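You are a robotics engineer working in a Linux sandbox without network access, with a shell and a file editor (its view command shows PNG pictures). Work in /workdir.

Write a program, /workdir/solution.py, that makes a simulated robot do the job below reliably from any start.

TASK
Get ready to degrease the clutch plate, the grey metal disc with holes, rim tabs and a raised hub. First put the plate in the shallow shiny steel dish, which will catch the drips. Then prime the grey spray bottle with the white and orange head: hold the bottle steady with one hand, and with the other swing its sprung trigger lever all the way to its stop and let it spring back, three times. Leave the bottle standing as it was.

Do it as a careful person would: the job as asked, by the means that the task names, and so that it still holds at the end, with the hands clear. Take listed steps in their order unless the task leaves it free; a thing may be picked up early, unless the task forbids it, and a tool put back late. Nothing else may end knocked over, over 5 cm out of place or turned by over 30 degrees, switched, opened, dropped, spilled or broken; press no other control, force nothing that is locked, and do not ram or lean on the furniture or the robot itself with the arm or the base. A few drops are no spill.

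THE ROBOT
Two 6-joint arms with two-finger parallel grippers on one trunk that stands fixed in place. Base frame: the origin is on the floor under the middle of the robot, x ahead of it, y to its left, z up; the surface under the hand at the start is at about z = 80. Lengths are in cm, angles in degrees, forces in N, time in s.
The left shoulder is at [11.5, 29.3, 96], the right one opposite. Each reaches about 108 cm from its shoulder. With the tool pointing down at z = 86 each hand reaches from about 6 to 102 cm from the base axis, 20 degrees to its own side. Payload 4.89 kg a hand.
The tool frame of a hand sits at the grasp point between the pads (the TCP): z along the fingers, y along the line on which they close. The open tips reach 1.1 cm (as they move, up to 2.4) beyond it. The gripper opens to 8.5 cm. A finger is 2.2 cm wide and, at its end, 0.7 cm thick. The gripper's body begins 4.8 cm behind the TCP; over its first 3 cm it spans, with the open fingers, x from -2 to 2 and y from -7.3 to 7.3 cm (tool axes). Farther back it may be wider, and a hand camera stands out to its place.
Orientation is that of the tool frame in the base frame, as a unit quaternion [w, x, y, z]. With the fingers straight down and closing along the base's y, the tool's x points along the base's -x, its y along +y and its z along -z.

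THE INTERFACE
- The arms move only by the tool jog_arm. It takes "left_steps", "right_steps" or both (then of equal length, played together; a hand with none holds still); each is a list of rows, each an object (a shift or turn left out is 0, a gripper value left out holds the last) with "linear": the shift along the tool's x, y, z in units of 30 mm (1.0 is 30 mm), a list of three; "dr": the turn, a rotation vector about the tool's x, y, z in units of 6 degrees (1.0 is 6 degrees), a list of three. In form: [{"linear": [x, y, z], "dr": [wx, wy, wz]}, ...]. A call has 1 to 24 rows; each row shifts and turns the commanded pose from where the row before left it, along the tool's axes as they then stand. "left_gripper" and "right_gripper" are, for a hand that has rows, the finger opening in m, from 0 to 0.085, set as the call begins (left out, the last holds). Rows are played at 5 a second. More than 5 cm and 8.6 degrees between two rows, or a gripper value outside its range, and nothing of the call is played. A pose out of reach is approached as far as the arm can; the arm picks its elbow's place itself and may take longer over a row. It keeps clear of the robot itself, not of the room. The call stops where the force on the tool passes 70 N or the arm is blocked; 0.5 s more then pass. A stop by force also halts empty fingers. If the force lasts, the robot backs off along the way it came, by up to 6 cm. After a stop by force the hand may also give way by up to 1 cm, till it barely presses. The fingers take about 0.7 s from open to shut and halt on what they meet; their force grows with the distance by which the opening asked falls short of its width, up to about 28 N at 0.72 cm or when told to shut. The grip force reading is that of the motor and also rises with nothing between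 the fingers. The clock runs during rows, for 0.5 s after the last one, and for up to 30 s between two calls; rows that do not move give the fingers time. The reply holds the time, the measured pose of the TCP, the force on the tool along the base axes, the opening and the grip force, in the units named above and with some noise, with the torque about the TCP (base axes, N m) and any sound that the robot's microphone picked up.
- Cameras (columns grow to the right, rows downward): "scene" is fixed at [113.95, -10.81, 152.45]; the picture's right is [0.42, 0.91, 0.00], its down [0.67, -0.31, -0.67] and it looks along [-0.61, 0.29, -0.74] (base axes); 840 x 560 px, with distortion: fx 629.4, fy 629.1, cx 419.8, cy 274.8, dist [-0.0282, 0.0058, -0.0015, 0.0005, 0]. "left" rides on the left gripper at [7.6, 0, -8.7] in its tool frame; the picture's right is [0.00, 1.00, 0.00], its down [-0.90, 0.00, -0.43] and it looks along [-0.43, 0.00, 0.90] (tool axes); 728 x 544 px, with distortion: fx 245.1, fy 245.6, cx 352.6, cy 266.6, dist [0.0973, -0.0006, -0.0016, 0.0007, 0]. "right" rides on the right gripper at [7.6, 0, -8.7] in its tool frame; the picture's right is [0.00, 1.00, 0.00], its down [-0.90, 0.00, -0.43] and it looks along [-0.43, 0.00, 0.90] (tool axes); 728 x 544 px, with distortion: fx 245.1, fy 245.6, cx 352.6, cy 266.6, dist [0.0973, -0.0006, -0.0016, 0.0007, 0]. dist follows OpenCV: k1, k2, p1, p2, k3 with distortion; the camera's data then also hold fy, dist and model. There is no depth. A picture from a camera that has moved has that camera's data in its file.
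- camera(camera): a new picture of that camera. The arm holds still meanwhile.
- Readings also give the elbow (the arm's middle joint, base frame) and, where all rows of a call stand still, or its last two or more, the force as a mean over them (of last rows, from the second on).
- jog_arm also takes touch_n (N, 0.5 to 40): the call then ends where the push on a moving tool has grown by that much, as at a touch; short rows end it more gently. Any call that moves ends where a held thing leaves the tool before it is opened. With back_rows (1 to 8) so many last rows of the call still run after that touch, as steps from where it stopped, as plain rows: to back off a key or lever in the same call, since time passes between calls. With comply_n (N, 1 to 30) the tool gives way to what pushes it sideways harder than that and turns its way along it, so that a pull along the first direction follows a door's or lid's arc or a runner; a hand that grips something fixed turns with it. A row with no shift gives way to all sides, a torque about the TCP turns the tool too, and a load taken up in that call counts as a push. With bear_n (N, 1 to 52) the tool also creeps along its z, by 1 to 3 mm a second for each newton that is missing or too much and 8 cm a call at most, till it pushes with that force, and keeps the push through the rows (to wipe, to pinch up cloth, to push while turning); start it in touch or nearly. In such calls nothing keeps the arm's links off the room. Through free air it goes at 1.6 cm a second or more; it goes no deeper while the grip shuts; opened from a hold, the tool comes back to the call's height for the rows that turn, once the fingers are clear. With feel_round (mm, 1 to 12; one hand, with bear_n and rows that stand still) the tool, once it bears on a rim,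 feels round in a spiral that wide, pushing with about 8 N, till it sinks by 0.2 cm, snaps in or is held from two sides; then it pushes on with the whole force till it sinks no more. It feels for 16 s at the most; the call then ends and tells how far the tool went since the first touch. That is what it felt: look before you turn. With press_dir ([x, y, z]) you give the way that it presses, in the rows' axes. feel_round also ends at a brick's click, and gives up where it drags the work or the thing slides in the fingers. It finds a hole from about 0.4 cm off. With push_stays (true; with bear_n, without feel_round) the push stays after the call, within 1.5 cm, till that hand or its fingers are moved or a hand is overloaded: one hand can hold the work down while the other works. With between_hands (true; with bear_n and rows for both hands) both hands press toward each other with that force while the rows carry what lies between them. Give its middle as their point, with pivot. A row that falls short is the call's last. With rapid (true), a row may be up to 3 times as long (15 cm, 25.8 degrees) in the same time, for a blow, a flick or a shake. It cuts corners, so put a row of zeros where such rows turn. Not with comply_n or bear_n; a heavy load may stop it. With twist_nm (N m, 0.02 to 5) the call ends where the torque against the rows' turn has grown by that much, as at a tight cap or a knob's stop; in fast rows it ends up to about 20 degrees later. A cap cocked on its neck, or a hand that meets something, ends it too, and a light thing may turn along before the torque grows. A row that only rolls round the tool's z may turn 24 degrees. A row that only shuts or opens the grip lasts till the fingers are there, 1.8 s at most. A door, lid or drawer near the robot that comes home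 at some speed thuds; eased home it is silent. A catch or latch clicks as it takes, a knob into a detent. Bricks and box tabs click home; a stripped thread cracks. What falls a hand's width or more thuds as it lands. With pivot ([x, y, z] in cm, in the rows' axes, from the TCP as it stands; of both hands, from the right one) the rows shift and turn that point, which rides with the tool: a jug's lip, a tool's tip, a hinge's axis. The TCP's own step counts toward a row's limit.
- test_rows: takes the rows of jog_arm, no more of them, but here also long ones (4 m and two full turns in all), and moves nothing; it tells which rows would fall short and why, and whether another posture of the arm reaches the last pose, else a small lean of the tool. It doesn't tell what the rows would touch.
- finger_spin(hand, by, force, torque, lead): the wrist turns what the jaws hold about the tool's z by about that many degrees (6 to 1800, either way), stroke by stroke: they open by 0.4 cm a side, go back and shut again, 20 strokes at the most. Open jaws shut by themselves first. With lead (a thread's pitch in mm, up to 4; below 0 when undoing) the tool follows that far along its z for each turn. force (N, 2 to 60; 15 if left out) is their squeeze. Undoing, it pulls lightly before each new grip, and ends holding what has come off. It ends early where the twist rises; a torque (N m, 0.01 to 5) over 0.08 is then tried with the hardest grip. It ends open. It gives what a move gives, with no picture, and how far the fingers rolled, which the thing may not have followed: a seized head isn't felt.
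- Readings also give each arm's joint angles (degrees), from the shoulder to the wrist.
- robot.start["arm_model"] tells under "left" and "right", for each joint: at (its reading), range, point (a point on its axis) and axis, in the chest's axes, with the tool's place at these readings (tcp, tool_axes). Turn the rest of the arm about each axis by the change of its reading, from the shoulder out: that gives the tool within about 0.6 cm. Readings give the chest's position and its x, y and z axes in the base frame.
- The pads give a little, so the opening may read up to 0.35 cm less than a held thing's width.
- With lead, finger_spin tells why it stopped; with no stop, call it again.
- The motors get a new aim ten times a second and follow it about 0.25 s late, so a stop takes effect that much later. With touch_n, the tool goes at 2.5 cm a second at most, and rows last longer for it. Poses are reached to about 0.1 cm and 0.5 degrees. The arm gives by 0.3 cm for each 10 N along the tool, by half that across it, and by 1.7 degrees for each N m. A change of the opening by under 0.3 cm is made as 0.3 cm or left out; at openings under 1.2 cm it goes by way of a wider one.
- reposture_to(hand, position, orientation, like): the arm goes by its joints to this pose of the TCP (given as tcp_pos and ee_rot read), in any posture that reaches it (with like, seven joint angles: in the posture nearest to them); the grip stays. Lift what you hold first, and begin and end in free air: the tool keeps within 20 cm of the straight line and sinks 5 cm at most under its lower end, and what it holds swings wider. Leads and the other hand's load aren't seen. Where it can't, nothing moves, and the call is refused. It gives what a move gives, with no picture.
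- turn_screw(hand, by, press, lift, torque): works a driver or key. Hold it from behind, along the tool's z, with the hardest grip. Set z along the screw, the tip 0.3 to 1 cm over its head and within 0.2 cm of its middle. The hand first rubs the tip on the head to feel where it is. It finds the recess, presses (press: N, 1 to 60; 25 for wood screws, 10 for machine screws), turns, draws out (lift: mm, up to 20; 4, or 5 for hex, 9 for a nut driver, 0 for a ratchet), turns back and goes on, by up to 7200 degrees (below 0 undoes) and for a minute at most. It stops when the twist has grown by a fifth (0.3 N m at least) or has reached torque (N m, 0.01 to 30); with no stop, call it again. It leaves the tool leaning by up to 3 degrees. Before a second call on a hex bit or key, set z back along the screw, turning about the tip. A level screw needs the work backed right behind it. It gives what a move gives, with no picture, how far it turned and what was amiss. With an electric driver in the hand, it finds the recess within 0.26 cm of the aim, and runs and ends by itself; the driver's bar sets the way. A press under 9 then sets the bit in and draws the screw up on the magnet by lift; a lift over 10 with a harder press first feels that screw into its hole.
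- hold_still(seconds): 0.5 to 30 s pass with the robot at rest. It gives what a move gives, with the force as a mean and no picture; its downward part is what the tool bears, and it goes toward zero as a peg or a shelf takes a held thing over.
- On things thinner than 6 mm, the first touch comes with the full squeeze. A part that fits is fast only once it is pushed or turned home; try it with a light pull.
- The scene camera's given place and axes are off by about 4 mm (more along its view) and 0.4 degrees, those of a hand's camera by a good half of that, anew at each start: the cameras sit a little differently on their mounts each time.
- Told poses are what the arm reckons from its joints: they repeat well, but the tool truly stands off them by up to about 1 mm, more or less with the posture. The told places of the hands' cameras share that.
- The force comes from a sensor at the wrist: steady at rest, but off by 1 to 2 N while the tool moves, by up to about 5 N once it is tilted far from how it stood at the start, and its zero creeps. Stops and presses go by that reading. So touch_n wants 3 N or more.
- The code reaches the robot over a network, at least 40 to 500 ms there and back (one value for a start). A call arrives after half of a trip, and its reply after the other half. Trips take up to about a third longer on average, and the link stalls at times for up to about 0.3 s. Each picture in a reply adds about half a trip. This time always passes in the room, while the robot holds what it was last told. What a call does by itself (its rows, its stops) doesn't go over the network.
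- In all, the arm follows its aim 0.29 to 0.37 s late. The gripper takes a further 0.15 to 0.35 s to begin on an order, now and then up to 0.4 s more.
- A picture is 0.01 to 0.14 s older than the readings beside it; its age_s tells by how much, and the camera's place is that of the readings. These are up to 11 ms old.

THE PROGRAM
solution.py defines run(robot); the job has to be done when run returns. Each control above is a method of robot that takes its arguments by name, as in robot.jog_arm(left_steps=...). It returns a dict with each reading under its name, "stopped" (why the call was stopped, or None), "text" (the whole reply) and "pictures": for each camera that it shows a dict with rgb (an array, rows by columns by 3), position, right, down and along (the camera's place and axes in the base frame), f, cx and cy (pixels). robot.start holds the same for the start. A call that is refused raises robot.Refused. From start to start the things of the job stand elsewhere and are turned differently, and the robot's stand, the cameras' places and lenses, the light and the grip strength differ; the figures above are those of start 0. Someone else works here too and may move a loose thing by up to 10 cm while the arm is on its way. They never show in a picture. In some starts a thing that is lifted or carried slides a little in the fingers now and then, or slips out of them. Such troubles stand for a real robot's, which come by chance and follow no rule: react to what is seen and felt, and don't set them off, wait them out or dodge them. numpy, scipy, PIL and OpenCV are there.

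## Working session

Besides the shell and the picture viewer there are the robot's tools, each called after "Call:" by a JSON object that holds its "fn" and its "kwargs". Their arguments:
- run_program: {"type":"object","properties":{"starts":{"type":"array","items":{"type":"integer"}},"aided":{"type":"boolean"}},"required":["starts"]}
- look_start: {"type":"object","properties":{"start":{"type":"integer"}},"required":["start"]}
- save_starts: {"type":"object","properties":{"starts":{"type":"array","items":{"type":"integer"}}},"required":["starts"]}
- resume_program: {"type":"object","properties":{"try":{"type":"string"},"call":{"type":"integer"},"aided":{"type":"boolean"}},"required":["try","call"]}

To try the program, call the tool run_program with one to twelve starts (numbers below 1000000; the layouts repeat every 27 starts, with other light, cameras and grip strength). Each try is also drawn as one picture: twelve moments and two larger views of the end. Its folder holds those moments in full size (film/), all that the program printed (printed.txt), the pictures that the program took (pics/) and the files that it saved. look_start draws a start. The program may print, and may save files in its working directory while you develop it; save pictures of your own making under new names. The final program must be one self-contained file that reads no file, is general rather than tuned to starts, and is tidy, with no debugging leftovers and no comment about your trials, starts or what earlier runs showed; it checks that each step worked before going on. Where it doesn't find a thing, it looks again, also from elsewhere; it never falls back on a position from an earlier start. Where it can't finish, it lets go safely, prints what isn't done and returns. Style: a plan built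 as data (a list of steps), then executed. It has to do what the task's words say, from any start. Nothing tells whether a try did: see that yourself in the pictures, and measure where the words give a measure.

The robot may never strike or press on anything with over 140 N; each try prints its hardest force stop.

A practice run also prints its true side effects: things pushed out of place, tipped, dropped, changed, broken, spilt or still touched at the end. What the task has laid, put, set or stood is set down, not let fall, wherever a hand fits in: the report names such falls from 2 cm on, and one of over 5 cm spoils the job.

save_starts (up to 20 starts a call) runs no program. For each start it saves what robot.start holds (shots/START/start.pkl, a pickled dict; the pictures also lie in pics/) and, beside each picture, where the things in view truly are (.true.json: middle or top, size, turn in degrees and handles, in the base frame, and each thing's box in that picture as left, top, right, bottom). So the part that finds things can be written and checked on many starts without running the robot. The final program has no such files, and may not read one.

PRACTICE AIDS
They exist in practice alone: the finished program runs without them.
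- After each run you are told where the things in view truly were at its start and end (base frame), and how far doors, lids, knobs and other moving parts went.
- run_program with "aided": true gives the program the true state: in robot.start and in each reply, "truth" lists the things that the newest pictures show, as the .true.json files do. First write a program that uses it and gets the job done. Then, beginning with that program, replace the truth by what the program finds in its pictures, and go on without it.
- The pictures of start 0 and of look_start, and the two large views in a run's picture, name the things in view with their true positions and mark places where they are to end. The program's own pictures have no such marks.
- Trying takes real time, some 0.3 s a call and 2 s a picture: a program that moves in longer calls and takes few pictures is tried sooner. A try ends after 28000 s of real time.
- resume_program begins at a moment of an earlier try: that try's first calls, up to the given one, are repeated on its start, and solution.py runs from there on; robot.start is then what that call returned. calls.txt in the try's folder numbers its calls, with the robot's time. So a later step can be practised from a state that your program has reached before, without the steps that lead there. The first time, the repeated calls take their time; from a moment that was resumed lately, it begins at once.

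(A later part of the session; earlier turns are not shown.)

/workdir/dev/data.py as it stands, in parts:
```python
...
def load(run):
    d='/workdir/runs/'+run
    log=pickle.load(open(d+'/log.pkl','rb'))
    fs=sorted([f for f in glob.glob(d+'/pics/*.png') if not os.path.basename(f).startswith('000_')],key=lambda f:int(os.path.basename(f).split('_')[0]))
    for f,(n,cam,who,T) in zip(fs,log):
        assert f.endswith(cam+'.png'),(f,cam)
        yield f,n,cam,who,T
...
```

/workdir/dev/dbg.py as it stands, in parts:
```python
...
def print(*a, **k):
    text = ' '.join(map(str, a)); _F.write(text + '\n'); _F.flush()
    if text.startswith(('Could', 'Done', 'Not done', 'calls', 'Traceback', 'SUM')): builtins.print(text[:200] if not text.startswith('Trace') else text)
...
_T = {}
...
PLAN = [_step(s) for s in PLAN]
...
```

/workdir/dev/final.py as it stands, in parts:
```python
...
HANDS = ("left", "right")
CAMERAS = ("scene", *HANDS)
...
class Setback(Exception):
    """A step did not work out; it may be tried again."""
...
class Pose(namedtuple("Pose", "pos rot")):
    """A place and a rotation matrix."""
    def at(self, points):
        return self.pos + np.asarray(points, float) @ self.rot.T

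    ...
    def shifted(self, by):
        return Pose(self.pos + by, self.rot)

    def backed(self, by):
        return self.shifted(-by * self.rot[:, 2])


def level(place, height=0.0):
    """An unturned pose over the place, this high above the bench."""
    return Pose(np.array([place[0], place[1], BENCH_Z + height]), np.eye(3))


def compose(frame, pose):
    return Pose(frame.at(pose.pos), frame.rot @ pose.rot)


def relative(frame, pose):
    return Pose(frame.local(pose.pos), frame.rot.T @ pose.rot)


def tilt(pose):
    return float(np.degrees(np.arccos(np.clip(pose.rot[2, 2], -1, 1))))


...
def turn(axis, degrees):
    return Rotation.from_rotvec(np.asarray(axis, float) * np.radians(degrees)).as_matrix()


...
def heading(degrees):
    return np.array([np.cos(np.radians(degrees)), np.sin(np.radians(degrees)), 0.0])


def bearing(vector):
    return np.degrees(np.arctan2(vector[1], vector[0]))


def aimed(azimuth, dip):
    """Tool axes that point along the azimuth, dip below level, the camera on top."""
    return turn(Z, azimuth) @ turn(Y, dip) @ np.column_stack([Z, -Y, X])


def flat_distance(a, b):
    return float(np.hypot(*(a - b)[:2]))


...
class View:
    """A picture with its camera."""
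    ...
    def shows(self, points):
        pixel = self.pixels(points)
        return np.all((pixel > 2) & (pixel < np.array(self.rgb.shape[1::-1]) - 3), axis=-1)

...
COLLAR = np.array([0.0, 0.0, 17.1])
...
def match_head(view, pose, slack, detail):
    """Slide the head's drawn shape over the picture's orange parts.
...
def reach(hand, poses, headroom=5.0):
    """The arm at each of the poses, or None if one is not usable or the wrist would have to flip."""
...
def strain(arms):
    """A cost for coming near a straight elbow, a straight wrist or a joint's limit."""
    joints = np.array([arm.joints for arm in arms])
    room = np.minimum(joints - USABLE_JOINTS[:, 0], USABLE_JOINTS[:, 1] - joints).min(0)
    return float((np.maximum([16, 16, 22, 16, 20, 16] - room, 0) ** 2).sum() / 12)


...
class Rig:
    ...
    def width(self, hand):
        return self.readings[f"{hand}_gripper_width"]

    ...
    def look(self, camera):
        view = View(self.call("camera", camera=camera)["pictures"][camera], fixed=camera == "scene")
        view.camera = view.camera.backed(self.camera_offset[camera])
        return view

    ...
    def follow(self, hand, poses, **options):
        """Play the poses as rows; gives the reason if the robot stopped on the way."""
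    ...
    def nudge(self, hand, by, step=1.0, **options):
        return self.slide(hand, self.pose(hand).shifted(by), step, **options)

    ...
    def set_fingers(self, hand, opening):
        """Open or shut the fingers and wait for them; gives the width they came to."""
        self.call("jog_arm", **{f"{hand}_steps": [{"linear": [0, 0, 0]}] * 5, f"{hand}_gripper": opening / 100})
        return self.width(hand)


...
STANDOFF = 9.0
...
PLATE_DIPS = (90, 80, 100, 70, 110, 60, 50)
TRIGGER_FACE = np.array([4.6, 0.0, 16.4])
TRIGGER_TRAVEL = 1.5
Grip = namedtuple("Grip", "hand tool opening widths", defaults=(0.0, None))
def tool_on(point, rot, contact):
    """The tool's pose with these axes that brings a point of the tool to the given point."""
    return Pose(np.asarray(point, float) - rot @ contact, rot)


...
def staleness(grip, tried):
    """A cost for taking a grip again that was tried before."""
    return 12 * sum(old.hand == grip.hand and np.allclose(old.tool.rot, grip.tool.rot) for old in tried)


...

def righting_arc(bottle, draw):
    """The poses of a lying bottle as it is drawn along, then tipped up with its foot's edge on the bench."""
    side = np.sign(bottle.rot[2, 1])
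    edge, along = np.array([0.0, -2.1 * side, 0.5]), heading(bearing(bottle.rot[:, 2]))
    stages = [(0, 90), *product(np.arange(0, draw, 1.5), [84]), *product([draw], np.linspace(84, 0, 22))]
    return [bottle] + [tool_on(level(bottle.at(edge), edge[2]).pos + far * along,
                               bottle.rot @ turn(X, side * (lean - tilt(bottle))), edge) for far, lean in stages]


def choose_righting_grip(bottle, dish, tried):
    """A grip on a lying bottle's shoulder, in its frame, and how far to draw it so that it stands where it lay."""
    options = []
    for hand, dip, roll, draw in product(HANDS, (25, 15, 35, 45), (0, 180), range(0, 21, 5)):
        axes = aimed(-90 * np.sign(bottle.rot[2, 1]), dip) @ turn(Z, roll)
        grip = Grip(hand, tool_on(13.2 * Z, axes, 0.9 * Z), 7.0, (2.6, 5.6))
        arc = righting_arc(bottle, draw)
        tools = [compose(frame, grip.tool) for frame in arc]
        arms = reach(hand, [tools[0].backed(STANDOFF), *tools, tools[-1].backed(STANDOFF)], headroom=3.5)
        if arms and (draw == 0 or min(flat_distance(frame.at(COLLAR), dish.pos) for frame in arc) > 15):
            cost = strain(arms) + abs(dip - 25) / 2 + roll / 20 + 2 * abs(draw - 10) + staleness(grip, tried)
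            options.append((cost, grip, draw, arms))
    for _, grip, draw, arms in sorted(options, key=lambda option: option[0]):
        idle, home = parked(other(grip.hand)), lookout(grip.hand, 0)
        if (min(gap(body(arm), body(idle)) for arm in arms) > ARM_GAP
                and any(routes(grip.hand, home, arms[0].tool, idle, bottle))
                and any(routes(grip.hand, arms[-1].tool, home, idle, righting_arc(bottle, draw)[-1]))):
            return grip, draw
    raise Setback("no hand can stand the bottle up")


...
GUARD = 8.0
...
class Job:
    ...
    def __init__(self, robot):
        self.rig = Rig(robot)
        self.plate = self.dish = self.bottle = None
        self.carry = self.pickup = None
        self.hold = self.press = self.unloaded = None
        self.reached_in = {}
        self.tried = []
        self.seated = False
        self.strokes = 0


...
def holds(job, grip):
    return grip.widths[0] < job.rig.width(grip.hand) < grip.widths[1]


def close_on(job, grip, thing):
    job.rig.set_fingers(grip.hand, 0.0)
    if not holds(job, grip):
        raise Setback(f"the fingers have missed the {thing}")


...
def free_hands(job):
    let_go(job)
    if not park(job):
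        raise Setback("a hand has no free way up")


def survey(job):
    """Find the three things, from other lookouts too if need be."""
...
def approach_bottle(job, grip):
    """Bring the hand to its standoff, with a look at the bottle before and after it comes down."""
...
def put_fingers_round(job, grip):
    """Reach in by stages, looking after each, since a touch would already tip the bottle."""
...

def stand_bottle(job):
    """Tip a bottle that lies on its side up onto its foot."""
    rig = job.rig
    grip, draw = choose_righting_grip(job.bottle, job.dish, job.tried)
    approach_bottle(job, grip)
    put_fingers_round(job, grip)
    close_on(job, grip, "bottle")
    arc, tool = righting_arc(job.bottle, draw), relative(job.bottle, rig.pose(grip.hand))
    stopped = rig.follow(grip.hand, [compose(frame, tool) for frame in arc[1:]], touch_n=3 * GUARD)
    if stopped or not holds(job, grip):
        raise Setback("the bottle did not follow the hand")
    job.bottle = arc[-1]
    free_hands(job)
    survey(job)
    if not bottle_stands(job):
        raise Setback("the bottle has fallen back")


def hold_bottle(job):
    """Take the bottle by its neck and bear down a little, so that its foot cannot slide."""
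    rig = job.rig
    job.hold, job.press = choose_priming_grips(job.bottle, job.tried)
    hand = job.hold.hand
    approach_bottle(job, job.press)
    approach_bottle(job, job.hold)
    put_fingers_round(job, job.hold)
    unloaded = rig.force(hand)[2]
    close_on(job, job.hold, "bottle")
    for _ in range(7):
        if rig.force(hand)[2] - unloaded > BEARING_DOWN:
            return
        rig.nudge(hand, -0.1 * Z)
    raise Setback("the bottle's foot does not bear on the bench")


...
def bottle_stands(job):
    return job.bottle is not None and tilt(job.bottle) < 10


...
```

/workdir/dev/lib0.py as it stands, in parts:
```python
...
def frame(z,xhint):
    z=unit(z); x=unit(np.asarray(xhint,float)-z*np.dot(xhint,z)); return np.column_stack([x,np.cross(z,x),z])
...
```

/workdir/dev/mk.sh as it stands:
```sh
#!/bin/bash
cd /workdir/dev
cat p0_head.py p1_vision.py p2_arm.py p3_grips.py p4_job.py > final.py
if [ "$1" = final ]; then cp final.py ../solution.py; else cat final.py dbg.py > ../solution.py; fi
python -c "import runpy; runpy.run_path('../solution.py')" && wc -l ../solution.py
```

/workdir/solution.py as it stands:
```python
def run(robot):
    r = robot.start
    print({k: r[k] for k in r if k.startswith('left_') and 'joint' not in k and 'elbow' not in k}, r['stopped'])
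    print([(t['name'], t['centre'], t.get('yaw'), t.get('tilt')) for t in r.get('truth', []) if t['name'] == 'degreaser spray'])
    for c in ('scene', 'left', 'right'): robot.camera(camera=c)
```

View /workdir/pics/lean.png

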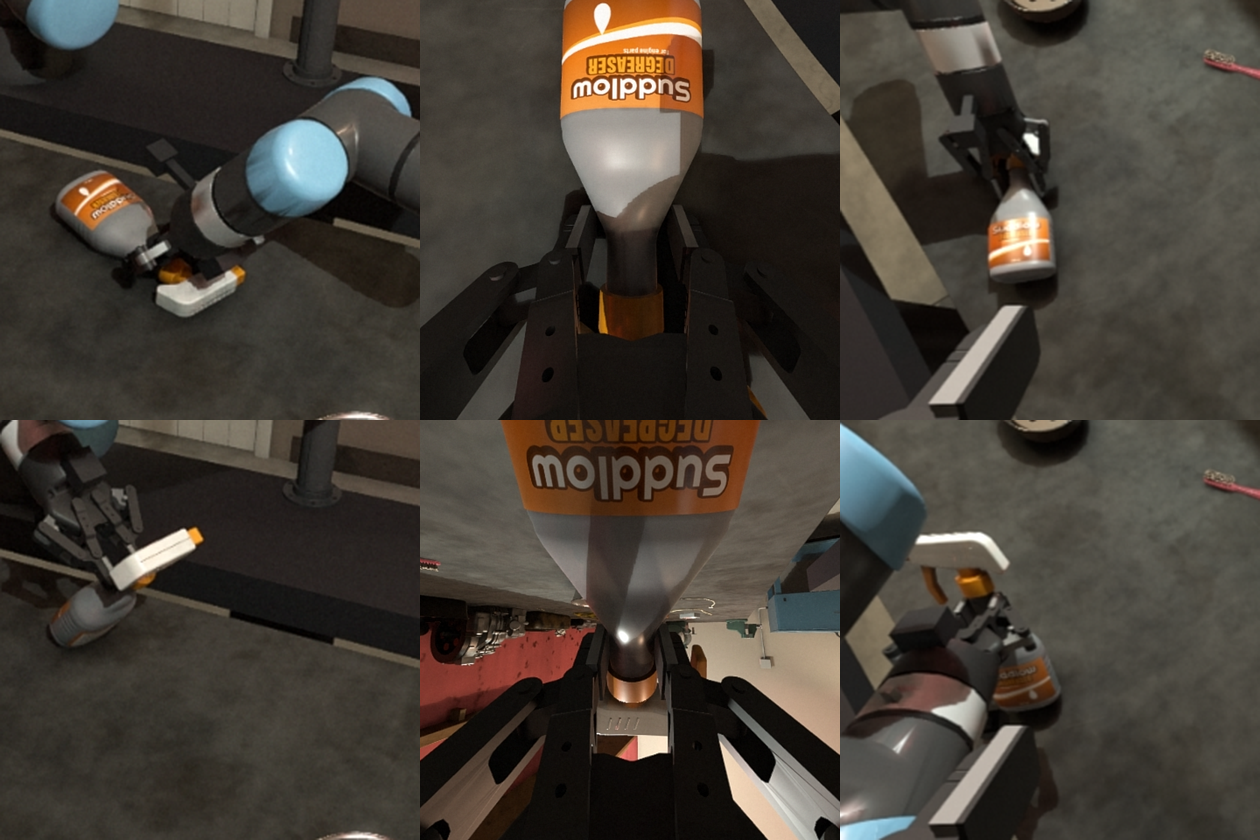

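```bash
cd /workdir/dev; cp p3_grips.py p3_grips.bak; cp p4_job.py p4_job.bak; python - <<'E'
s=open('p3_grips.py').read()
s=s.replace("TRIGGER_FACE =","SHOULDER_GRIP, NECK_GRIP = 13.2 * Z, 15.0 * Z\nTRIGGER_FACE =",1)
old=s[s.index("def righting_arc"):s.index("    for _, grip, draw, arms in sorted")]
new='''def righting_arc(bottle, draw):
    """The poses of a lying bottle as it is drawn along, then tipped up over its foot's edge till it just hangs."""
    side = np.sign(bottle.rot[2, 1])
    edge, along = np.array([0.0, -2.1 * side, 0.5]), heading(bearing(bottle.rot[:, 2]))
    stages = [(0, 90), *product(np.arange(0, draw, 1.5), [84]), *product([draw], np.linspace(84, 0, 22))]
    return [bottle] + [tool_on(level(bottle.at(edge), edge[2] + 0.7 * np.cos(np.radians(lean))).pos + far * along,
                               bottle.rot @ turn(X, side * (lean - tilt(bottle))), edge) for far, lean in stages]


def choose_righting_grip(bottle, place, dish, tried):
    """A grip on a lying bottle's shoulder, in its frame, and how far to draw it so that it stands near the place."""
    options = []
    for hand, dip, roll, draw in product(HANDS, (25, 15, 35, 45), (0, 180), range(0, 21, 5)):
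        axes = aimed(-90 * np.sign(bottle.rot[2, 1]), dip) @ turn(Z, roll)
        grip = Grip(hand, tool_on(SHOULDER_GRIP, axes, 1.2 * Z), 7.0, (2.4, 5.6))
        arc = righting_arc(bottle, draw)
        tools = [compose(frame, grip.tool.shifted(NECK_GRIP - SHOULDER_GRIP)) for frame in arc]
        arms = reach(hand, [tools[0].backed(STANDOFF), *tools, tools[-1].backed(STANDOFF)], headroom=3.5)
        if arms and (draw == 0 or min(flat_distance(frame.at(COLLAR), dish.pos) for frame in arc) > 15):
            cost = strain(arms) + abs(dip - 25) / 2 + roll / 20 + 2 * flat_distance(arc[-1].pos, place)
            options.append((cost + staleness(grip, tried), grip, draw, arms))
'''
s=s.replace(old,new)
open('p3_grips.py','w').write(s)

s=open('p4_job.py').read()
s=s.replace("        self.hold = self.press","        self.bottle_place = None\n        self.hold = self.press")
old=s[s.index("def stand_bottle"):s.index("def hold_bottle")]
new='''def take_neck(job, grip):
    """Centre the lying bottle by its shoulder, then move the narrowed fingers past the trigger to its neck."""
    rig = job.rig
    close_on(job, grip, "bottle")
    rig.set_fingers(grip.hand, rig.width(grip.hand) + 0.4)
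    rig.nudge(grip.hand, job.bottle.rot @ (NECK_GRIP - SHOULDER_GRIP), step=0.4, touch_n=GUARD)
    close_on(job, grip._replace(widths=(2.4, 3.6)), "neck")


def hangs_upright(job, bottle):
    """Whether the pictures show the head of the held bottle straight above the fingers."""
    views = [job.rig.look(camera) for camera in CAMERAS]

    def explained(lean):
        pose = tool_on(bottle.at(NECK_GRIP), bottle.rot @ turn(X, lean), NECK_GRIP)
        return sum(max(match_head(view, pose, 0.8, 8)[0], 0) for view in views if view.shows(pose.at(COLLAR)))

    return abs(max(range(-48, 49, 4), key=explained)) <= 12


def stand_bottle(job):
    """Tip a bottle that lies on its side up onto its foot; lay it back if it does not come upright."""
    rig = job.rig
    job.bottle_place = job.bottle_place or level(job.bottle.at(11 * Z))
    grip, draw = choose_righting_grip(job.bottle, job.bottle_place.pos, job.dish, job.tried)
    approach_bottle(job, grip)
    put_fingers_round(job, grip)
    take_neck(job, grip)
    arc, tool = righting_arc(job.bottle, draw), relative(job.bottle, rig.pose(grip.hand))
    way, upright = [compose(frame, tool) for frame in arc], Pose(level(arc[-1].pos).pos, arc[-1].rot)
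    if (rig.follow(grip.hand, way[1:], touch_n=3 * GUARD) or not rig.nudge(grip.hand, -2 * Z, step=0.27, touch_n=4.0)
            or not hangs_upright(job, upright)):
        if holds(job, grip):
            reached = np.argmin([np.linalg.norm(pose.pos - rig.pose(grip.hand).pos) for pose in way])
            rig.follow(grip.hand, way[reached::-1], touch_n=3 * GUARD)
        raise Setback("the bottle did not follow the hand")
    job.bottle = upright
    free_hands(job)
    survey(job)
    if not bottle_stands(job):
        raise Setback("the bottle has fallen back")


'''
s=s.replace(old,new)
open('p4_job.py','w').write(s)
E
./mk.sh; cat > t_l.py <<'E'
exec(open('final.py').read())
import json,glob,sys
from PIL import Image
def views_of(run, ns=None):
    out=[]
    for cam in CAMERAS:
        f=sorted(glob.glob(f'/workdir/runs/{run}/pics/*_{cam}.png'))[-1]
        d=json.load(open(f[:-3]+'json')); d['rgb']=np.array(Image.open(f).convert('RGB')); out.append(View(d,cam=='scene'))
    return out
views=views_of('034_start1018')
w,x,y,z=[0.387, -0.481, 0.747, 0.248]
T=Pose(np.array([40.05,-9.5,93.91]),Rotation.from_quat([x,y,z,w]).as_matrix())
p=T.at(0.9*Z)
for lean in range(-48,49,8):
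    pose=tool_on(p,turn(Z,155)@turn(X,lean),NECK_GRIP)
    print(lean,[round(float(match_head(v,pose,0.8,8)[0]),1) for v in views])
E
python t_l.py
```

```text
1324 ../solution.py
-48 [-17.0, -28.5, -9.7]
-40 [-17.6, -28.5, -5.4]
-32 [-16.7, -28.1, -4.4]
-24 [-16.6, -27.3, -6.3]
-16 [-15.8, -25.8, -13.2]
-8 [-15.0, -23.5, -20.8]
0 [-13.5, -21.5, -23.1]
8 [-11.9, -19.9, -17.9]
16 [-10.0, -17.9, -11.5]
24 [-6.1, -15.3, -5.6]
32 [-0.9, -12.7, -0.2]
40 [2.5, -10.4, 3.5]
48 [-0.2, -8.0, 3.7]
```

```bash
cd /workdir/dev; cat >> dbg.py <<'E'
_hu = hangs_upright
def hangs_upright(job, bottle):
    views = [job.rig.look(camera) for camera in CAMERAS]
    def ex(lean):
        pose = tool_on(bottle.at(NECK_GRIP), bottle.rot @ turn(X, lean), NECK_GRIP)
        return [round(float(match_head(v, pose, 0.8, 8)[0]), 1) for v in views]
    best = max(range(-48, 49, 4), key=lambda l: sum(max(s, 0) for s in ex(l)))
    print('SUM lean', best, ex(best), 'true', _T.get('Bfull', {}).get('tilt'), 'w', job.rig.width('left'), job.rig.width('right'))
    return _hu(job, bottle)
E
./mk.sh; cat >> ../solution.py <<'E'
PLAN[:] = [PLAN[0], PLAN[1], PLAN[6]]
MAX_SETBACKS = 4
E
```

```text
1333 ../solution.py
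```

Call:
{"fn": "run_program", "kwargs": {"starts": [1018,19,100,127], "aided": true}}

```text
start 1018: the program ran to its end; ended at 94 s after 55 calls; force stops 0; side effects: spray was pushed out of place; picture: runs/035_start1018/film.png
truly, at the start (base frame, cm): clutch plate middle [68.0, -0.6, 81.7], turned 115.0 degrees; bolt dish middle [63.7, 24.8, 82.1], turned 42.0 degrees; degreaser spray middle [40.5, -5.9, 82.3], turned -25.0 degrees; degreaser spray trigger middle [40.6, 1.5, 81.7], turned to -0.0 degrees (shut 0.0, open 20.0); fan cowl middle [83.9, -40.0, 82.3], turned -60.0 degrees; oil seal box middle [73.8, -57.4, 81.3], turned -28.0 degrees; paper sheet middle [72.6, -57.7, 80.0], its own corners [[72.2, -46.1, 80.0], [64.5, -61.2, 80.0], [73.2, -68.7, 80.0], [80.3, -54.8, 80.0]], 100% lying open; 35 mm case bolt middle [84.8, -54.4, 80.7], turned -110.0 degrees; 40 mm case bolt middle [88.1, -52.4, 80.7], turned -65.0 degrees; toothbrush middle [84.1, -8.1, 80.7], turned 125.0 degrees; 40 mm case bolt middle [91.0, -49.4, 80.7], turned -90.0 degrees; charging cable middle [58.4, 58.8, 81.9]; 45 mm case bolt middle [83.4, -59.3, 80.7], turned -30.0 degrees; 30 mm case bolt middle [87.0, -57.0, 80.7], turned -20.0 degrees
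truly, at the end (base frame, cm): clutch plate middle [68.0, -0.6, 81.7], turned 115.0 degrees; bolt dish middle [63.7, 24.8, 82.1], turned 42.0 degrees; degreaser spray middle [42.3, -1.5, 91.2], turned -26.0 degrees; degreaser spray trigger middle [39.6, -0.1, 98.0], turned to -0.0 degrees (shut 0.0, open 20.0)
truly, parts that move: degreaser spray trigger turns from 0 (shut) to 20 (open) degrees: -0 at the start, -0 to -0 on the way, -0 at the end
SUM lean -12 [12.6, -9.7, -8.1] true 10 w 3.25 8.51
Done: the plate lies in the dish, and the bottle is primed and stands.
SUM travel [] angles [] ['left az -90 dip 25']
calls 55 cpu 20

start 19: the program ran to its end; ended at 100 s after 55 calls; force stops 0; side effects: spray was pushed out of place; picture: runs/035_start19/film.png
truly, at the start (base frame, cm): clutch plate middle [68.0, -0.6, 81.7], turned 115.0 degrees; bolt dish middle [63.7, 24.8, 82.1], turned 42.0 degrees; degreaser spray middle [40.5, -5.9, 82.3], turned -25.0 degrees; degreaser spray trigger middle [40.6, 1.5, 81.7], turned to -0.0 degrees (shut 0.0, open 20.0); charging cable middle [58.4, 58.8, 81.9]; taped parcel middle [67.4, 59.4, 82.5], turned -90.0 degrees
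truly, at the end (base frame, cm): clutch plate middle [68.0, -0.6, 81.7], turned 115.0 degrees; bolt dish middle [63.7, 24.8, 82.1], turned 42.0 degrees; degreaser spray middle [42.7, -1.8, 91.2], turned -28.0 degrees; degreaser spray trigger middle [40.0, -0.3, 98.0], turned to -0.0 degrees (shut 0.0, open 20.0)
truly, parts that move: degreaser spray trigger turns from 0 (shut) to 20 (open) degrees: -0 at the start, -0 to -0 on the way, -0 at the end
SUM lean -12 [6.0, -10.4, -4.1] true 9 w 3.07 8.51
Done: the plate lies in the dish, and the bottle is primed and stands.
SUM travel [] angles [] ['left az -90 dip 25']
calls 55 cpu 22

start 100: the program ran to its end; ended at 96 s after 56 calls; force stops 0; side effects: spray was pushed out of place; picture: runs/035_start100/film.png
truly, at the start (base frame, cm): clutch plate middle [68.0, -0.6, 81.7], turned 115.0 degrees; bolt dish middle [63.7, 24.8, 82.1], turned 42.0 degrees; degreaser spray middle [40.5, -5.9, 82.3], turned -25.0 degrees; degreaser spray trigger middle [40.6, 1.5, 81.7], turned to -0.0 degrees (shut 0.0, open 20.0); fan cowl middle [83.9, -40.0, 82.3], turned -60.0 degrees; toothbrush middle [84.1, -8.1, 80.7], turned 125.0 degrees; charging cable middle [58.4, 58.8, 81.9]; taped parcel middle [67.4, 59.4, 82.5], turned -90.0 degrees; oil seal box middle [73.8, -57.4, 81.3], turned -28.0 degrees; paper sheet middle [72.6, -57.7, 80.0], its own corners [[72.2, -46.1, 80.0], [64.5, -61.2, 80.0], [73.2, -68.7, 80.0], [80.3, -54.8, 80.0]], 100% lying open; 35 mm case bolt middle [84.8, -54.4, 80.7], turned -110.0 degrees; 40 mm case bolt middle [91.0, -49.4, 80.7], turned -90.0 degrees; 40 mm case bolt middle [88.1, -52.4, 80.7], turned -65.0 degrees; 45 mm case bolt middle [83.4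, -59.3, 80.7], turned -30.0 degrees; 30 mm case bolt middle [87.0, -57.0, 80.7], turned -20.0 degrees
truly, at the end (base frame, cm): clutch plate middle [68.0, -0.6, 81.7], turned 115.0 degrees; bolt dish middle [63.7, 24.8, 82.1], turned 42.0 degrees; degreaser spray middle [42.4, -1.8, 91.2], turned -28.0 degrees; degreaser spray trigger middle [39.7, -0.3, 98.0], turned to -0.0 degrees (shut 0.0, open 20.0)
truly, parts that move: degreaser spray trigger turns from 0 (shut) to 20 (open) degrees: -0 at the start, -0 to -0 on the way, -0 at the end
SUM lean -8 [9.1, -11.1, -5.5] true 9 w 3.24 8.51
Done: the plate lies in the dish, and the bottle is primed and stands.
SUM travel [] angles [] ['left az -90 dip 25']
calls 56 cpu 21

start 127: the program ran to its end; ended at 96 s after 56 calls; force stops 0; side effects: spray was pushed out of place; picture: runs/035_start127/film.png
truly, at the start (base frame, cm): clutch plate middle [68.0, -0.6, 81.7], turned 115.0 degrees; bolt dish middle [63.7, 24.8, 82.1], turned 42.0 degrees; degreaser spray middle [40.5, -5.9, 82.3], turned -25.0 degrees; degreaser spray trigger middle [40.6, 1.5, 81.7], turned to -0.0 degrees (shut 0.0, open 20.0); charging cable middle [58.4, 58.8, 81.9]; taped parcel middle [67.4, 59.4, 82.5], turned -90.0 degrees; toothbrush middle [84.1, -8.1, 80.7], turned 125.0 degrees
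truly, at the end (base frame, cm): clutch plate middle [68.0, -0.6, 81.7], turned 115.0 degrees; bolt dish middle [63.7, 24.8, 82.1], turned 42.0 degrees; degreaser spray middle [42.0, -3.0, 91.2], turned -30.0 degrees; degreaser spray trigger middle [39.4, -1.5, 98.0], turned to -0.0 degrees (shut 0.0, open 20.0)
truly, parts that move: degreaser spray trigger turns from 0 (shut) to 20 (open) degrees: -0 at the start, -0 to -0 on the way, -0 at the end
SUM lean -8 [2.1, -11.3, -5.3] true 5 w 3.12 8.51
Done: the plate lies in the dish, and the bottle is primed and stands.
SUM travel [] angles [] ['left az -90 dip 25']
calls 56 cpu 22
```

```bash
cd /workdir/runs; for s in 1018 19 127; do sed -n '/== stand/,$p' 035_start$s/log.txt | grep -v "   bottle" | cut -c1-190; done
```

```text
== stand the bottle up #8 t11
   righting left az -90 dip 25 15
   closed bottle 4.31 43.1
   closed neck 3.25 42.9
      B ((44.3, 2.3, 90.7), -26.0, 32) #39 t69 follow<stand_bottle<act<run L[45.9  3.2 95.1] R[ 48. -36. 122.]
      B ((41.7, -3.3, 92.0), -26.0, 10) #40 t74 follow<stand_bottle<act<run L[41.8 -5.4 96.4] R[ 48. -36. 122.]
   STOP stopped in row 4 (left hand): the force on the tool changed by as much as was asked; the commanded pose now li #41 t75 follow<slide<nudge<stand_bottle L[41.8 -5.4 95.8] R[ 48. -36. 1
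      B ((41.7, -3.2, 91.4), -25.0, 10) #41 t75 follow<slide<nudge<stand_bottle L[41.8 -5.4 95.8] R[ 48. -36. 122.]
SUM lean -12 [12.6, -9.7, -8.1] true 10 w 3.25 8.51
      B ((42.5, -1.2, 91.3), -26.0, 1) #48 t80 set_fingers<let_go<free_hands<stand_bottle L[41.8 -5.4 95.8] R[ 48. -36. 122.]
      B ((42.3, -1.5, 91.2), -26.0, 0) #49 t85 follow<slide<let_go<free_hands L[ 38.3 -12.8  99.6] R[ 48. -36. 122.]
   found [array([68.52,  0.  , 80.  ]), array([63.69, 24.74, 80.  ]), array([43.24, -1.63, 80.  ])] err [0.52 0.6 ] err [-0.01 -0.06] err [ 0.05 -0.3 ] -0
Done: the plate lies in the dish, and the bottle is primed and stands.
SUM travel [] angles [] ['left az -90 dip 25']
calls 55 cpu 20
== stand the bottle up #8 t11
   righting left az -90 dip 25 15
   closed bottle 4.48 38.4
   closed neck 3.17 38.6
      B ((44.6, 2.3, 90.8), -26.0, 31) #39 t73 follow<stand_bottle<act<run L[45.8  3.  95.1] R[ 48. -36. 122.]
      B ((41.9, -3.4, 92.2), -27.0, 9) #40 t78 follow<stand_bottle<act<run L[41.8 -5.6 96.2] R[ 48. -36. 122.]
   STOP stopped in row 5 (left hand): the force on the tool changed by as much as was asked; the commanded pose now li #41 t80 follow<slide<nudge<stand_bottle L[41.8 -5.6 95.4] R[ 48. -36. 1
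      B ((41.9, -3.4, 91.4), -27.0, 9) #41 t80 follow<slide<nudge<stand_bottle L[41.8 -5.6 95.4] R[ 48. -36. 122.]
SUM lean -12 [6.0, -10.4, -4.1] true 9 w 3.07 8.51
      B ((42.6, -2.0, 91.3), -28.0, 1) #48 t85 set_fingers<let_go<free_hands<stand_bottle L[41.8 -5.6 95.4] R[ 48. -36. 122.]
   found [array([68.27, -0.51, 80.  ]), array([63.74, 24.02, 80.  ]), array([43.55, -2.55, 80.  ])] err [0.27 0.09] err [ 0.04 -0.78] err [-0.16  0.27] -1
Done: the plate lies in the dish, and the bottle is primed and stands.
SUM travel [] angles [] ['left az -90 dip 25']
calls 55 cpu 22
== stand the bottle up #9 t12
   righting left az -90 dip 25 15
   closed bottle 4.51 33.7
   closed neck 3.2 33.6
      B ((44.4, 2.4, 90.8), -26.0, 30) #39 t70 follow<stand_bottle<act<run L[45.6  3.  95.2] R[ 48.  -35.9 122.1]
      B ((41.6, -3.6, 92.1), -26.0, 5) #40 t74 follow<stand_bottle<act<run L[41.7 -5.5 96.3] R[ 48.  -35.9 122.1]
   STOP stopped in row 6 (left hand): the force on the tool changed by as much as was asked; the commanded pose now li #41 t76 follow<slide<nudge<stand_bottle L[41.7 -5.5 95.5] R[ 48.  -35.9
      B ((41.6, -3.7, 91.4), -26.0, 5) #41 t76 follow<slide<nudge<stand_bottle L[41.7 -5.5 95.5] R[ 48.  -35.9 122.1]
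SUM lean -8 [2.1, -11.3, -5.3] true 5 w 3.12 8.51
      B ((42.0, -3.0, 91.2), -30.0, 0) #48 t81 set_fingers<let_go<free_hands<stand_bottle L[41.7 -5.5 95.5] R[ 48.  -35.9 122.1]
   found [array([67.71, -0.24, 80.  ]), array([63.86, 24.1 , 80.  ]), array([42.68, -3.71, 80.  ])] err [-0.29  0.36] err [ 0.16 -0.7 ] err [0.01 0.28] -1
Done: the plate lies in the dish, and the bottle is primed and stands.
SUM travel [] angles [] ['left az -90 dip 25']
calls 56 cpu 22
```

```bash
cd /workdir/dev; sed -i 's/13.2 \* Z, 15.0 \* Z/13.2 * Z, 14.8 * Z/; s/edge\[2\] + 0.7 \* np.cos/edge[2] + 0.35 * np.cos/' p3_grips.py; sed -i 's/job.bottle.at(11 \* Z)/job.bottle.at(9 * Z)/' p4_job.py; ./mk.sh; cat >> ../solution.py <<'E'
PLAN[:] = [PLAN[0], PLAN[1], PLAN[6]]
MAX_SETBACKS = 4
E
```

```text
1333 ../solution.py
```

Call:
{"fn": "run_program", "kwargs": {"starts": [1018,19,154,181,208,235], "aided": true}}

```text
start 1018: the program ran to its end; ended at 89 s after 55 calls; force stops 0; side effects: spray was pushed out of place; picture: runs/036_start1018/film.png
truly, at the start (base frame, cm): clutch plate middle [68.0, -0.6, 81.7], turned 115.0 degrees; bolt dish middle [63.7, 24.8, 82.1], turned 42.0 degrees; degreaser spray middle [40.5, -5.9, 82.3], turned -25.0 degrees; degreaser spray trigger middle [40.6, 1.5, 81.7], turned to -0.0 degrees (shut 0.0, open 20.0); fan cowl middle [83.9, -40.0, 82.3], turned -60.0 degrees; oil seal box middle [73.8, -57.4, 81.3], turned -28.0 degrees; paper sheet middle [72.6, -57.7, 80.0], its own corners [[72.2, -46.1, 80.0], [64.5, -61.2, 80.0], [73.2, -68.7, 80.0], [80.3, -54.8, 80.0]], 100% lying open; 35 mm case bolt middle [84.8, -54.4, 80.7], turned -110.0 degrees; 40 mm case bolt middle [88.1, -52.4, 80.7], turned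 -65.0 degrees; toothbrush middle [84.1, -8.1, 80.7], turned 125.0 degrees; 40 mm case bolt middle [91.0, -49.4, 80.7], turned -90.0 degrees; charging cable middle [58.4, 58.8, 81.9]; 45 mm case bolt middle [83.4, -59.3, 80.7], turned -30.0 degrees; 30 mm case bolt middle [87.0, -57.0, 80.7], turned -20.0 degrees
truly, at the end (base frame, cm): clutch plate middle [68.0, -0.6, 81.7], turned 115.0 degrees; bolt dish middle [63.7, 24.8, 82.1], turned 42.0 degrees; degreaser spray middle [39.2, -8.7, 91.2], turned -25.0 degrees; degreaser spray trigger middle [36.4, -7.3, 98.0], turned to -0.0 degrees (shut 0.0, open 20.0)
truly, parts that move: degreaser spray trigger turns from 0 (shut) to 20 (open) degrees: -0 at the start, -0 to -0 on the way, -0 at the end
SUM lean 0 [11.0, -7.1, -7.5] true 2 w 2.89 8.51
Done: the plate lies in the dish, and the bottle is primed and stands.
SUM travel [] angles [] ['left az -90 dip 25']
calls 55 cpu 17

start 19: the program ran to its end; ended at 95 s after 56 calls; force stops 0; side effects: spray was pushed out of place; picture: runs/036_start19/film.png
truly, at the start (base frame, cm): clutch plate middle [68.0, -0.6, 81.7], turned 115.0 degrees; bolt dish middle [63.7, 24.8, 82.1], turned 42.0 degrees; degreaser spray middle [40.5, -5.9, 82.3], turned -25.0 degrees; degreaser spray trigger middle [40.6, 1.5, 81.7], turned to -0.0 degrees (shut 0.0, open 20.0); charging cable middle [58.4, 58.8, 81.9]; taped parcel middle [67.4, 59.4, 82.5], turned -90.0 degrees
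truly, at the end (base frame, cm): clutch plate middle [68.0, -0.6, 81.7], turned 115.0 degrees; bolt dish middle [63.7, 24.8, 82.1], turned 42.0 degrees; degreaser spray middle [39.2, -8.7, 91.2], turned -26.0 degrees; degreaser spray trigger middle [36.5, -7.4, 98.0], turned to -0.0 degrees (shut 0.0, open 20.0)
truly, parts that move: degreaser spray trigger turns from 0 (shut) to 20 (open) degrees: -0 at the start, -0 to -0 on the way, -0 at the end
SUM lean -4 [4.7, -7.5, -7.1] true 1 w 2.91 8.51
Done: the plate lies in the dish, and the bottle is primed and stands.
SUM travel [] angles [] ['left az -90 dip 25']
calls 56 cpu 17

start 154: the program ran to its end; ended at 86 s after 56 calls; force stops 0; side effects: spray was pushed out of place; picture: runs/036_start154/film.png
truly, at the start (base frame, cm): clutch plate middle [68.0, -0.6, 81.7], turned 115.0 degrees; bolt dish middle [63.7, 24.8, 82.1], turned 42.0 degrees; degreaser spray middle [40.5, -5.9, 82.3], turned -25.0 degrees; degreaser spray trigger middle [40.6, 1.5, 81.7], turned to -0.0 degrees (shut 0.0, open 20.0); toothbrush middle [84.1, -8.1, 80.7], turned 125.0 degrees; charging cable middle [58.4, 58.8, 81.9]; taped parcel middle [67.4, 59.4, 82.5], turned -90.0 degrees
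truly, at the end (base frame, cm): clutch plate middle [68.0, -0.6, 81.7], turned 115.0 degrees; bolt dish middle [63.7, 24.8, 82.1], turned 42.0 degrees; degreaser spray middle [39.2, -8.6, 91.2], turned -25.0 degrees; degreaser spray trigger middle [36.4, -7.3, 98.0], turned to -0.0 degrees (shut 0.0, open 20.0)
truly, parts that move: degreaser spray trigger turns from 0 (shut) to 20 (open) degrees: -0 at the start, -0 to -0 on the way, -0 at the end
SUM lean 0 [0.8, -5.1, -8.8] true 1 w 2.92 8.51
Done: the plate lies in the dish, and the bottle is primed and stands.
SUM travel [] angles [] ['left az -90 dip 25']
calls 56 cpu 19

start 181: the program ran to its end; ended at 81 s after 57 calls; force stops 0; side effects: spray was pushed out of place; picture: runs/036_start181/film.png
truly, at the start (base frame, cm): clutch plate middle [68.0, -0.6, 81.7], turned 115.0 degrees; bolt dish middle [63.7, 24.8, 82.1], turned 42.0 degrees; degreaser spray middle [40.5, -5.9, 82.3], turned -25.0 degrees; degreaser spray trigger middle [40.6, 1.5, 81.7], turned to -0.0 degrees (shut 0.0, open 20.0); toothbrush middle [84.1, -8.1, 80.7], turned 125.0 degrees; fan cowl middle [83.9, -40.0, 82.3], turned -60.0 degrees; charging cable middle [58.4, 58.8, 81.9]; taped parcel middle [67.4, 59.4, 82.5], turned -90.0 degrees; oil seal box middle [73.8, -57.4, 81.3], turned -28.0 degrees; 40 mm case bolt middle [91.0, -49.4, 80.7], turned -90.0 degrees; paper sheet middle [72.6, -57.7, 80.0], its own corners [[72.2, -46.1, 80.0], [64.5, -61.2, 80.0], [73.2, -68.7, 80.0], [80.3, -54.8, 80.0]], 100% lying open; 40 mm case bolt middle [88.1, -52.4, 80.7], turned -65.0 degrees; 35 mm case bolt middle [84.8, -54.4, 80.7], turned -110.0 degrees
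truly, at the end (base frame, cm): clutch plate middle [68.0, -0.6, 81.7], turned 115.0 degrees; bolt dish middle [63.7, 24.8, 82.1], turned 42.0 degrees; degreaser spray middle [39.5, -7.6, 91.2], turned -31.0 degrees; degreaser spray trigger middle [36.9, -6.0, 98.0], turned to -0.0 degrees (shut 0.0, open 20.0)
truly, parts that move: degreaser spray trigger turns from 0 (shut) to 20 (open) degrees: -0 at the start, -0 to -0 on the way, -0 at the end
SUM lean -4 [8.4, -8.7, -7.7] true 2 w 3.11 8.51
Done: the plate lies in the dish, and the bottle is primed and stands.
SUM travel [] angles [] ['left az -90 dip 25']
calls 57 cpu 18

start 208: the program ran to its end; ended at 112 s after 89 calls; force stops 0; side effects: spray was pushed out of place; picture: runs/036_start208/film.png
truly, at the start (base frame, cm): clutch plate middle [68.0, -0.6, 81.7], turned 115.0 degrees; bolt dish middle [63.7, 24.8, 82.1], turned 42.0 degrees; degreaser spray middle [40.5, -5.9, 82.3], turned -25.0 degrees; degreaser spray trigger middle [40.6, 1.5, 81.7], turned to -0.0 degrees (shut 0.0, open 20.0); fan cowl middle [83.9, -40.0, 82.3], turned -60.0 degrees; toothbrush middle [84.1, -8.1, 80.7], turned 125.0 degrees; oil seal box middle [73.8, -57.4, 81.3], turned -28.0 degrees; paper sheet middle [72.6, -57.7, 80.0], its own corners [[72.2, -46.1, 80.0], [64.5, -61.2, 80.0], [73.2, -68.7, 80.0], [80.3, -54.8, 80.0]], 100% lying open; charging cable middle [58.4, 58.8, 81.9]
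truly, at the end (base frame, cm): clutch plate middle [68.0, -0.6, 81.7], turned 115.0 degrees; bolt dish middle [63.7, 24.8, 82.1], turned 42.0 degrees; degreaser spray middle [39.4, -8.0, 91.2], turned -29.0 degrees; degreaser spray trigger middle [36.7, -6.5, 98.0], turned to -0.0 degrees (shut 0.0, open 20.0)
truly, parts that move: degreaser spray trigger turns from 0 (shut) to 20 (open) degrees: -0 at the start, -0 to -0 on the way, -0 at the end
Could not stand the bottle up: the bottle is not where it was.
SUM lean -12 [12.6, -15.3, -5.1] true 2 w 3.24 8.5
Done: the plate lies in the dish, and the bottle is primed and stands.
SUM travel [] angles [] ['left az -90 dip 25', 'left az -90 dip 35']
calls 89 cpu 30

start 235: the program ran to its end; ended at 88 s after 56 calls; force stops 0; side effects: spray was pushed out of place; picture: runs/036_start235/film.png
truly, at the start (base frame, cm): clutch plate middle [68.0, -0.6, 81.7], turned 115.0 degrees; bolt dish middle [63.7, 24.8, 82.1], turned 42.0 degrees; degreaser spray middle [40.5, -5.9, 82.3], turned -25.0 degrees; degreaser spray trigger middle [40.6, 1.5, 81.7], turned to -0.0 degrees (shut 0.0, open 20.0); charging cable middle [58.4, 58.8, 81.9]; toothbrush middle [84.1, -8.1, 80.7], turned 125.0 degrees; taped parcel middle [67.4, 59.4, 82.5], turned -90.0 degrees; fan cowl middle [83.9, -40.0, 82.3], turned -60.0 degrees
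truly, at the end (base frame, cm): clutch plate middle [68.0, -0.6, 81.7], turned 115.0 degrees; bolt dish middle [63.7, 24.8, 82.1], turned 42.0 degrees; degreaser spray middle [39.3, -8.7, 91.2], turned -25.0 degrees; degreaser spray trigger middle [36.5, -7.4, 98.0], turned to -0.0 degrees (shut 0.0, open 20.0)
truly, parts that move: degreaser spray trigger turns from 0 (shut) to 20 (open) degrees: -0 at the start, -0 to -0 on the way, -0 at the end
SUM lean -4 [3.1, -7.3, -8.9] true 1 w 2.93 8.53
Done: the plate lies in the dish, and the bottle is primed and stands.
SUM travel [] angles [] ['left az -90 dip 25']
calls 56 cpu 17
```

```bash
cd /workdir/dev; cat > t_l.py <<'E'
exec(open('final.py').read())
import json,glob,sys,pickle,re
from PIL import Image
def load(f):
    d=json.load(open(f[:-3]+'json')); d['rgb']=np.array(Image.open(f).convert('RGB')); return View(d,'scene' in f)
cases=[('034_start1018',-3,39)]+[(r.split('/')[-1],-6,None) for r in sorted(glob.glob('/workdir/runs/03[56]_*'))]
for run,k,true in cases:
    fs=sorted(glob.glob(f'/workdir/runs/{run}/pics/*.png')); views=[load(f) for f in fs[k:][:3]]
    if true is None: true=re.search(r'true (\d+)',open(f'/workdir/runs/{run}/log.txt').read()).group(1)
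    cam=views[1].camera
    C=np.column_stack([[0,1,0],[-0.90,0,-0.43],[-0.43,0,0.90]]); C=C/np.linalg.norm(C,axis=0)
    R=cam.rot@C.T; T=Pose(cam.pos-R@np.array([7.6,0,-8.7]),R); p=T.at(1.2*Z)
    leans=np.arange(-48,49,4); out=[]
    for slack in (0.8,):
        M=np.array([[match_head(v,tool_on(p,turn(Z,155)@turn(X,l),NECK_GRIP),slack,8)[:2] for v in views] for l in leans])
        for a in (0,0.4,0.7):
            S=np.maximum(M[...,0]+a*M[...,1],0)
            for name,s in (('all',S.sum(1)),('far',S[:,[0,2]].sum(1))):
                out.append('%s%.1f %3d(%4.1f/%4.1f)'%(name,a,leans[s.argmax()],s[abs(leans)<=12].max(),s[abs(leans)>=20].max()))
    print(run,true,' | '.join(out))
E
python t_l.py
```

```text
034_start1018 39 all0.0  36( 0.0/ 6.2) | far0.0  36( 0.0/ 6.2) | all0.4  36( 0.0/17.1) | far0.4  36( 0.0/17.1) | all0.7  36( 1.0/25.3) | far0.7  36( 1.0/25.3)
035_start100 9 all0.0  -8( 9.1/ 0.0) | far0.0  -8( 9.1/ 0.0) | all0.4  -8(14.1/ 4.4) | far0.4  -8(14.1/ 4.4) | all0.7  -8(25.3/10.3) | far0.7  -8(20.2/ 8.8)
035_start1018 10 all0.0 -12(12.4/10.4) | far0.0 -12(12.4/10.4) | all0.4  -8(19.7/16.7) | far0.4 -12(18.5/16.7) | all0.7 -12(32.9/27.6) | far0.7 -12(24.2/21.4)
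035_start127 5 all0.0  -8( 2.1/ 0.0) | far0.0  -8( 2.1/ 0.0) | all0.4  -8( 3.5/ 0.0) | far0.4  -8( 3.5/ 0.0) | all0.7  -8(14.3/ 4.0) | far0.7  -8( 8.3/ 1.0)
035_start19 9 all0.0 -12( 5.9/ 4.3) | far0.0 -12( 5.9/ 4.3) | all0.4 -12(10.7/ 8.5) | far0.4 -16( 9.2/ 8.5) | all0.7 -12(23.9/18.7) | far0.7 -12(14.7/11.6)
036_start1018 2 all0.0   0(10.9/ 4.9) | far0.0   0(10.9/ 4.9) | all0.4   4(19.1/11.5) | far0.4  -4(16.7/11.5) | all0.7  -4(32.3/20.0) | far0.7  -4(23.9/16.4)
036_start154 1 all0.0   0( 0.9/ 0.0) | far0.0   0( 0.9/ 0.0) | all0.4   4( 6.0/ 1.5) | far0.4   0( 2.2/ 0.0) | all0.7   0(16.9/ 8.1) | far0.7   0( 6.2/ 2.9)
036_start181 2 all0.0  -4( 8.5/ 3.9) | far0.0  -4( 8.5/ 3.9) | all0.4  -4(14.6/ 9.3) | far0.4  -8(12.7/ 9.3) | all0.7  -8(25.5/18.6) | far0.7  -8(16.9/13.4)
036_start19 1 all0.0  -4( 4.6/ 0.0) | far0.0  -4( 4.6/ 0.0) | all0.4   0( 9.9/ 3.6) | far0.4  -4( 7.5/ 3.6) | all0.7  -4(21.0/12.5) | far0.7  -8(11.8/ 7.1)
036_start208 2 all0.0  -8(13.8/ 8.9) | far0.0  -8(13.8/ 8.9) | all0.4  -4(22.9/15.8) | far0.4  -4(22.9/15.8) | all0.7  -4(37.6/21.0) | far0.7  -4(31.7/21.0)
036_start235 1 all0.0  -4( 3.0/ 0.0) | far0.0  -4( 3.0/ 0.0) | all0.4   0( 7.7/ 2.3) | far0.4  -4( 5.3/ 2.3) | all0.7  -4(16.6/10.7) | far0.7  -4( 7.0/ 5.1)
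```

```bash
cd /workdir/dev; python - <<'E'
s=open('p4_job.py').read()
old=s[s.index("    def explained(lean):"):s.index("def stand_bottle")]
new='''    def agreement(lean):
        pose = tool_on(bottle.at(NECK_GRIP), bottle.rot @ turn(X, lean), NECK_GRIP)
        matches = [match_head(view, pose, 0.8, 8) for view in views if view.shows(pose.at(COLLAR))]
        return sum(max(explained + expected / 2, 0) for explained, expected, _ in matches)

    return abs(max(range(-48, 49, 4), key=agreement)) <= 12


'''
s=s.replace(old,new)
old=s[s.index("def stand_bottle"):s.index("def hold_bottle")]
new='''def tip_up(job, grip, arc):
    """Take the held bottle along the arc and onto its foot; lay it back if it does not come upright."""
    rig, hand = job.rig, grip.hand
    way = [compose(frame, relative(arc[0], rig.pose(hand))) for frame in arc]
    upright = Pose(level(arc[-1].pos).pos, arc[-1].rot)
    followed = not rig.follow(hand, way[1:], touch_n=3 * GUARD)
    if followed and rig.nudge(hand, -2 * Z, step=0.27, touch_n=4.0) and hangs_upright(job, upright):
        job.bottle = upright
        return
    if holds(job, grip):
        reached = np.argmin([np.linalg.norm(pose.pos - rig.pose(hand).pos) for pose in way])
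        rig.follow(hand, way[reached::-1], touch_n=3 * GUARD)
    raise Setback("the bottle did not follow the hand")


def stand_bottle(job):
    """Stand a bottle that lies on its side up, about where its middle first lay."""
    job.bottle_place = job.bottle_place or level(job.bottle.at(9 * Z))
    grip, draw = choose_righting_grip(job.bottle, job.bottle_place.pos, job.dish, job.tried)
    approach_bottle(job, grip)
    put_fingers_round(job, grip)
    take_neck(job, grip)
    tip_up(job, grip, righting_arc(job.bottle, draw))
    free_hands(job)
    survey(job)
    if not bottle_stands(job):
        raise Setback("the bottle has fallen back")


'''
s=s.replace(old,new)
s=s.replace("def hangs_upright","def seen_upright").replace("and hangs_upright","and seen_upright")
open('p4_job.py','w').write(s)
s=open('dbg.py').read()
s=s[:s.index("_hu = hangs_upright")]
open('dbg.py','w').write(s)
E
./mk.sh; cat >> ../solution.py <<'E'
PLAN[:] = [PLAN[0], PLAN[1], PLAN[6]]
MAX_SETBACKS = 3
_su = seen_upright; _first = [True]
def seen_upright(job, b):
    ok = _su(job, b) and not _first[0]; _first[0] = False
    return ok
E
awk 'length>120{print FNR": "$0}' final.py; grep -B8 -A3 "setback" ../runs/036_start208/log.txt | cut -c1-160
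```

```text
1331 ../solution.py
== stand the bottle up #9 t11
   righting left az -90 dip 25 10
   bottle ('q2.05', 3, '[ 36.6  -16.42  83.29]', 155, '')
   bottle ('q2.12', 3, '[ 36.68 -16.33  83.29]', 155, '')
   bottle ('q2.20', 3, '[ 36.69 -16.35  83.29]', 155, '')
   bottle ('q1.98', 3, '[ 36.71 -16.29  83.29]', 155, '')
   bottle ('q1.81', 3, '[ 36.7  -16.27  83.29]', 155, '')
   bottle ('q0.67', 3, '[ 34.85 -17.22  83.29]', 155, '')
   setback: the bottle is not where it was
Could not stand the bottle up: the bottle is not where it was.
== raise the hands #35 t35
== find the plate, the dish and the bottle #40 t48
```

Call:
{"fn": "run_program", "kwargs": {"starts": [262], "aided": true}}

```text
start 262: the program ran to its end; ended at 155 s after 97 calls; force stops 0; side effects: spray was pushed out of place; picture: runs/037_start262/film.png
truly, at the start (base frame, cm): clutch plate middle [68.0, -0.6, 81.7], turned 115.0 degrees; bolt dish middle [63.7, 24.8, 82.1], turned 42.0 degrees; degreaser spray middle [40.5, -5.9, 82.3], turned -25.0 degrees; degreaser spray trigger middle [40.6, 1.5, 81.7], turned to -0.0 degrees (shut 0.0, open 20.0)
truly, at the end (base frame, cm): clutch plate middle [68.0, -0.6, 81.7], turned 115.0 degrees; bolt dish middle [63.7, 24.8, 82.1], turned 42.0 degrees; degreaser spray middle [38.7, -7.6, 91.2], turned -26.0 degrees; degreaser spray trigger middle [36.0, -6.2, 98.0], turned to -0.0 degrees (shut 0.0, open 20.0)
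truly, parts that move: degreaser spray trigger turns from 0 (shut) to 20 (open) degrees: -0 at the start, -0 to -0 on the way, -0 at the end
Could not stand the bottle up: the bottle did not follow the hand.
Done: the plate lies in the dish, and the bottle is primed and stands.
SUM travel [] angles [] ['left az -90 dip 25', 'left az -90 dip 35']
calls 97 cpu 31
```

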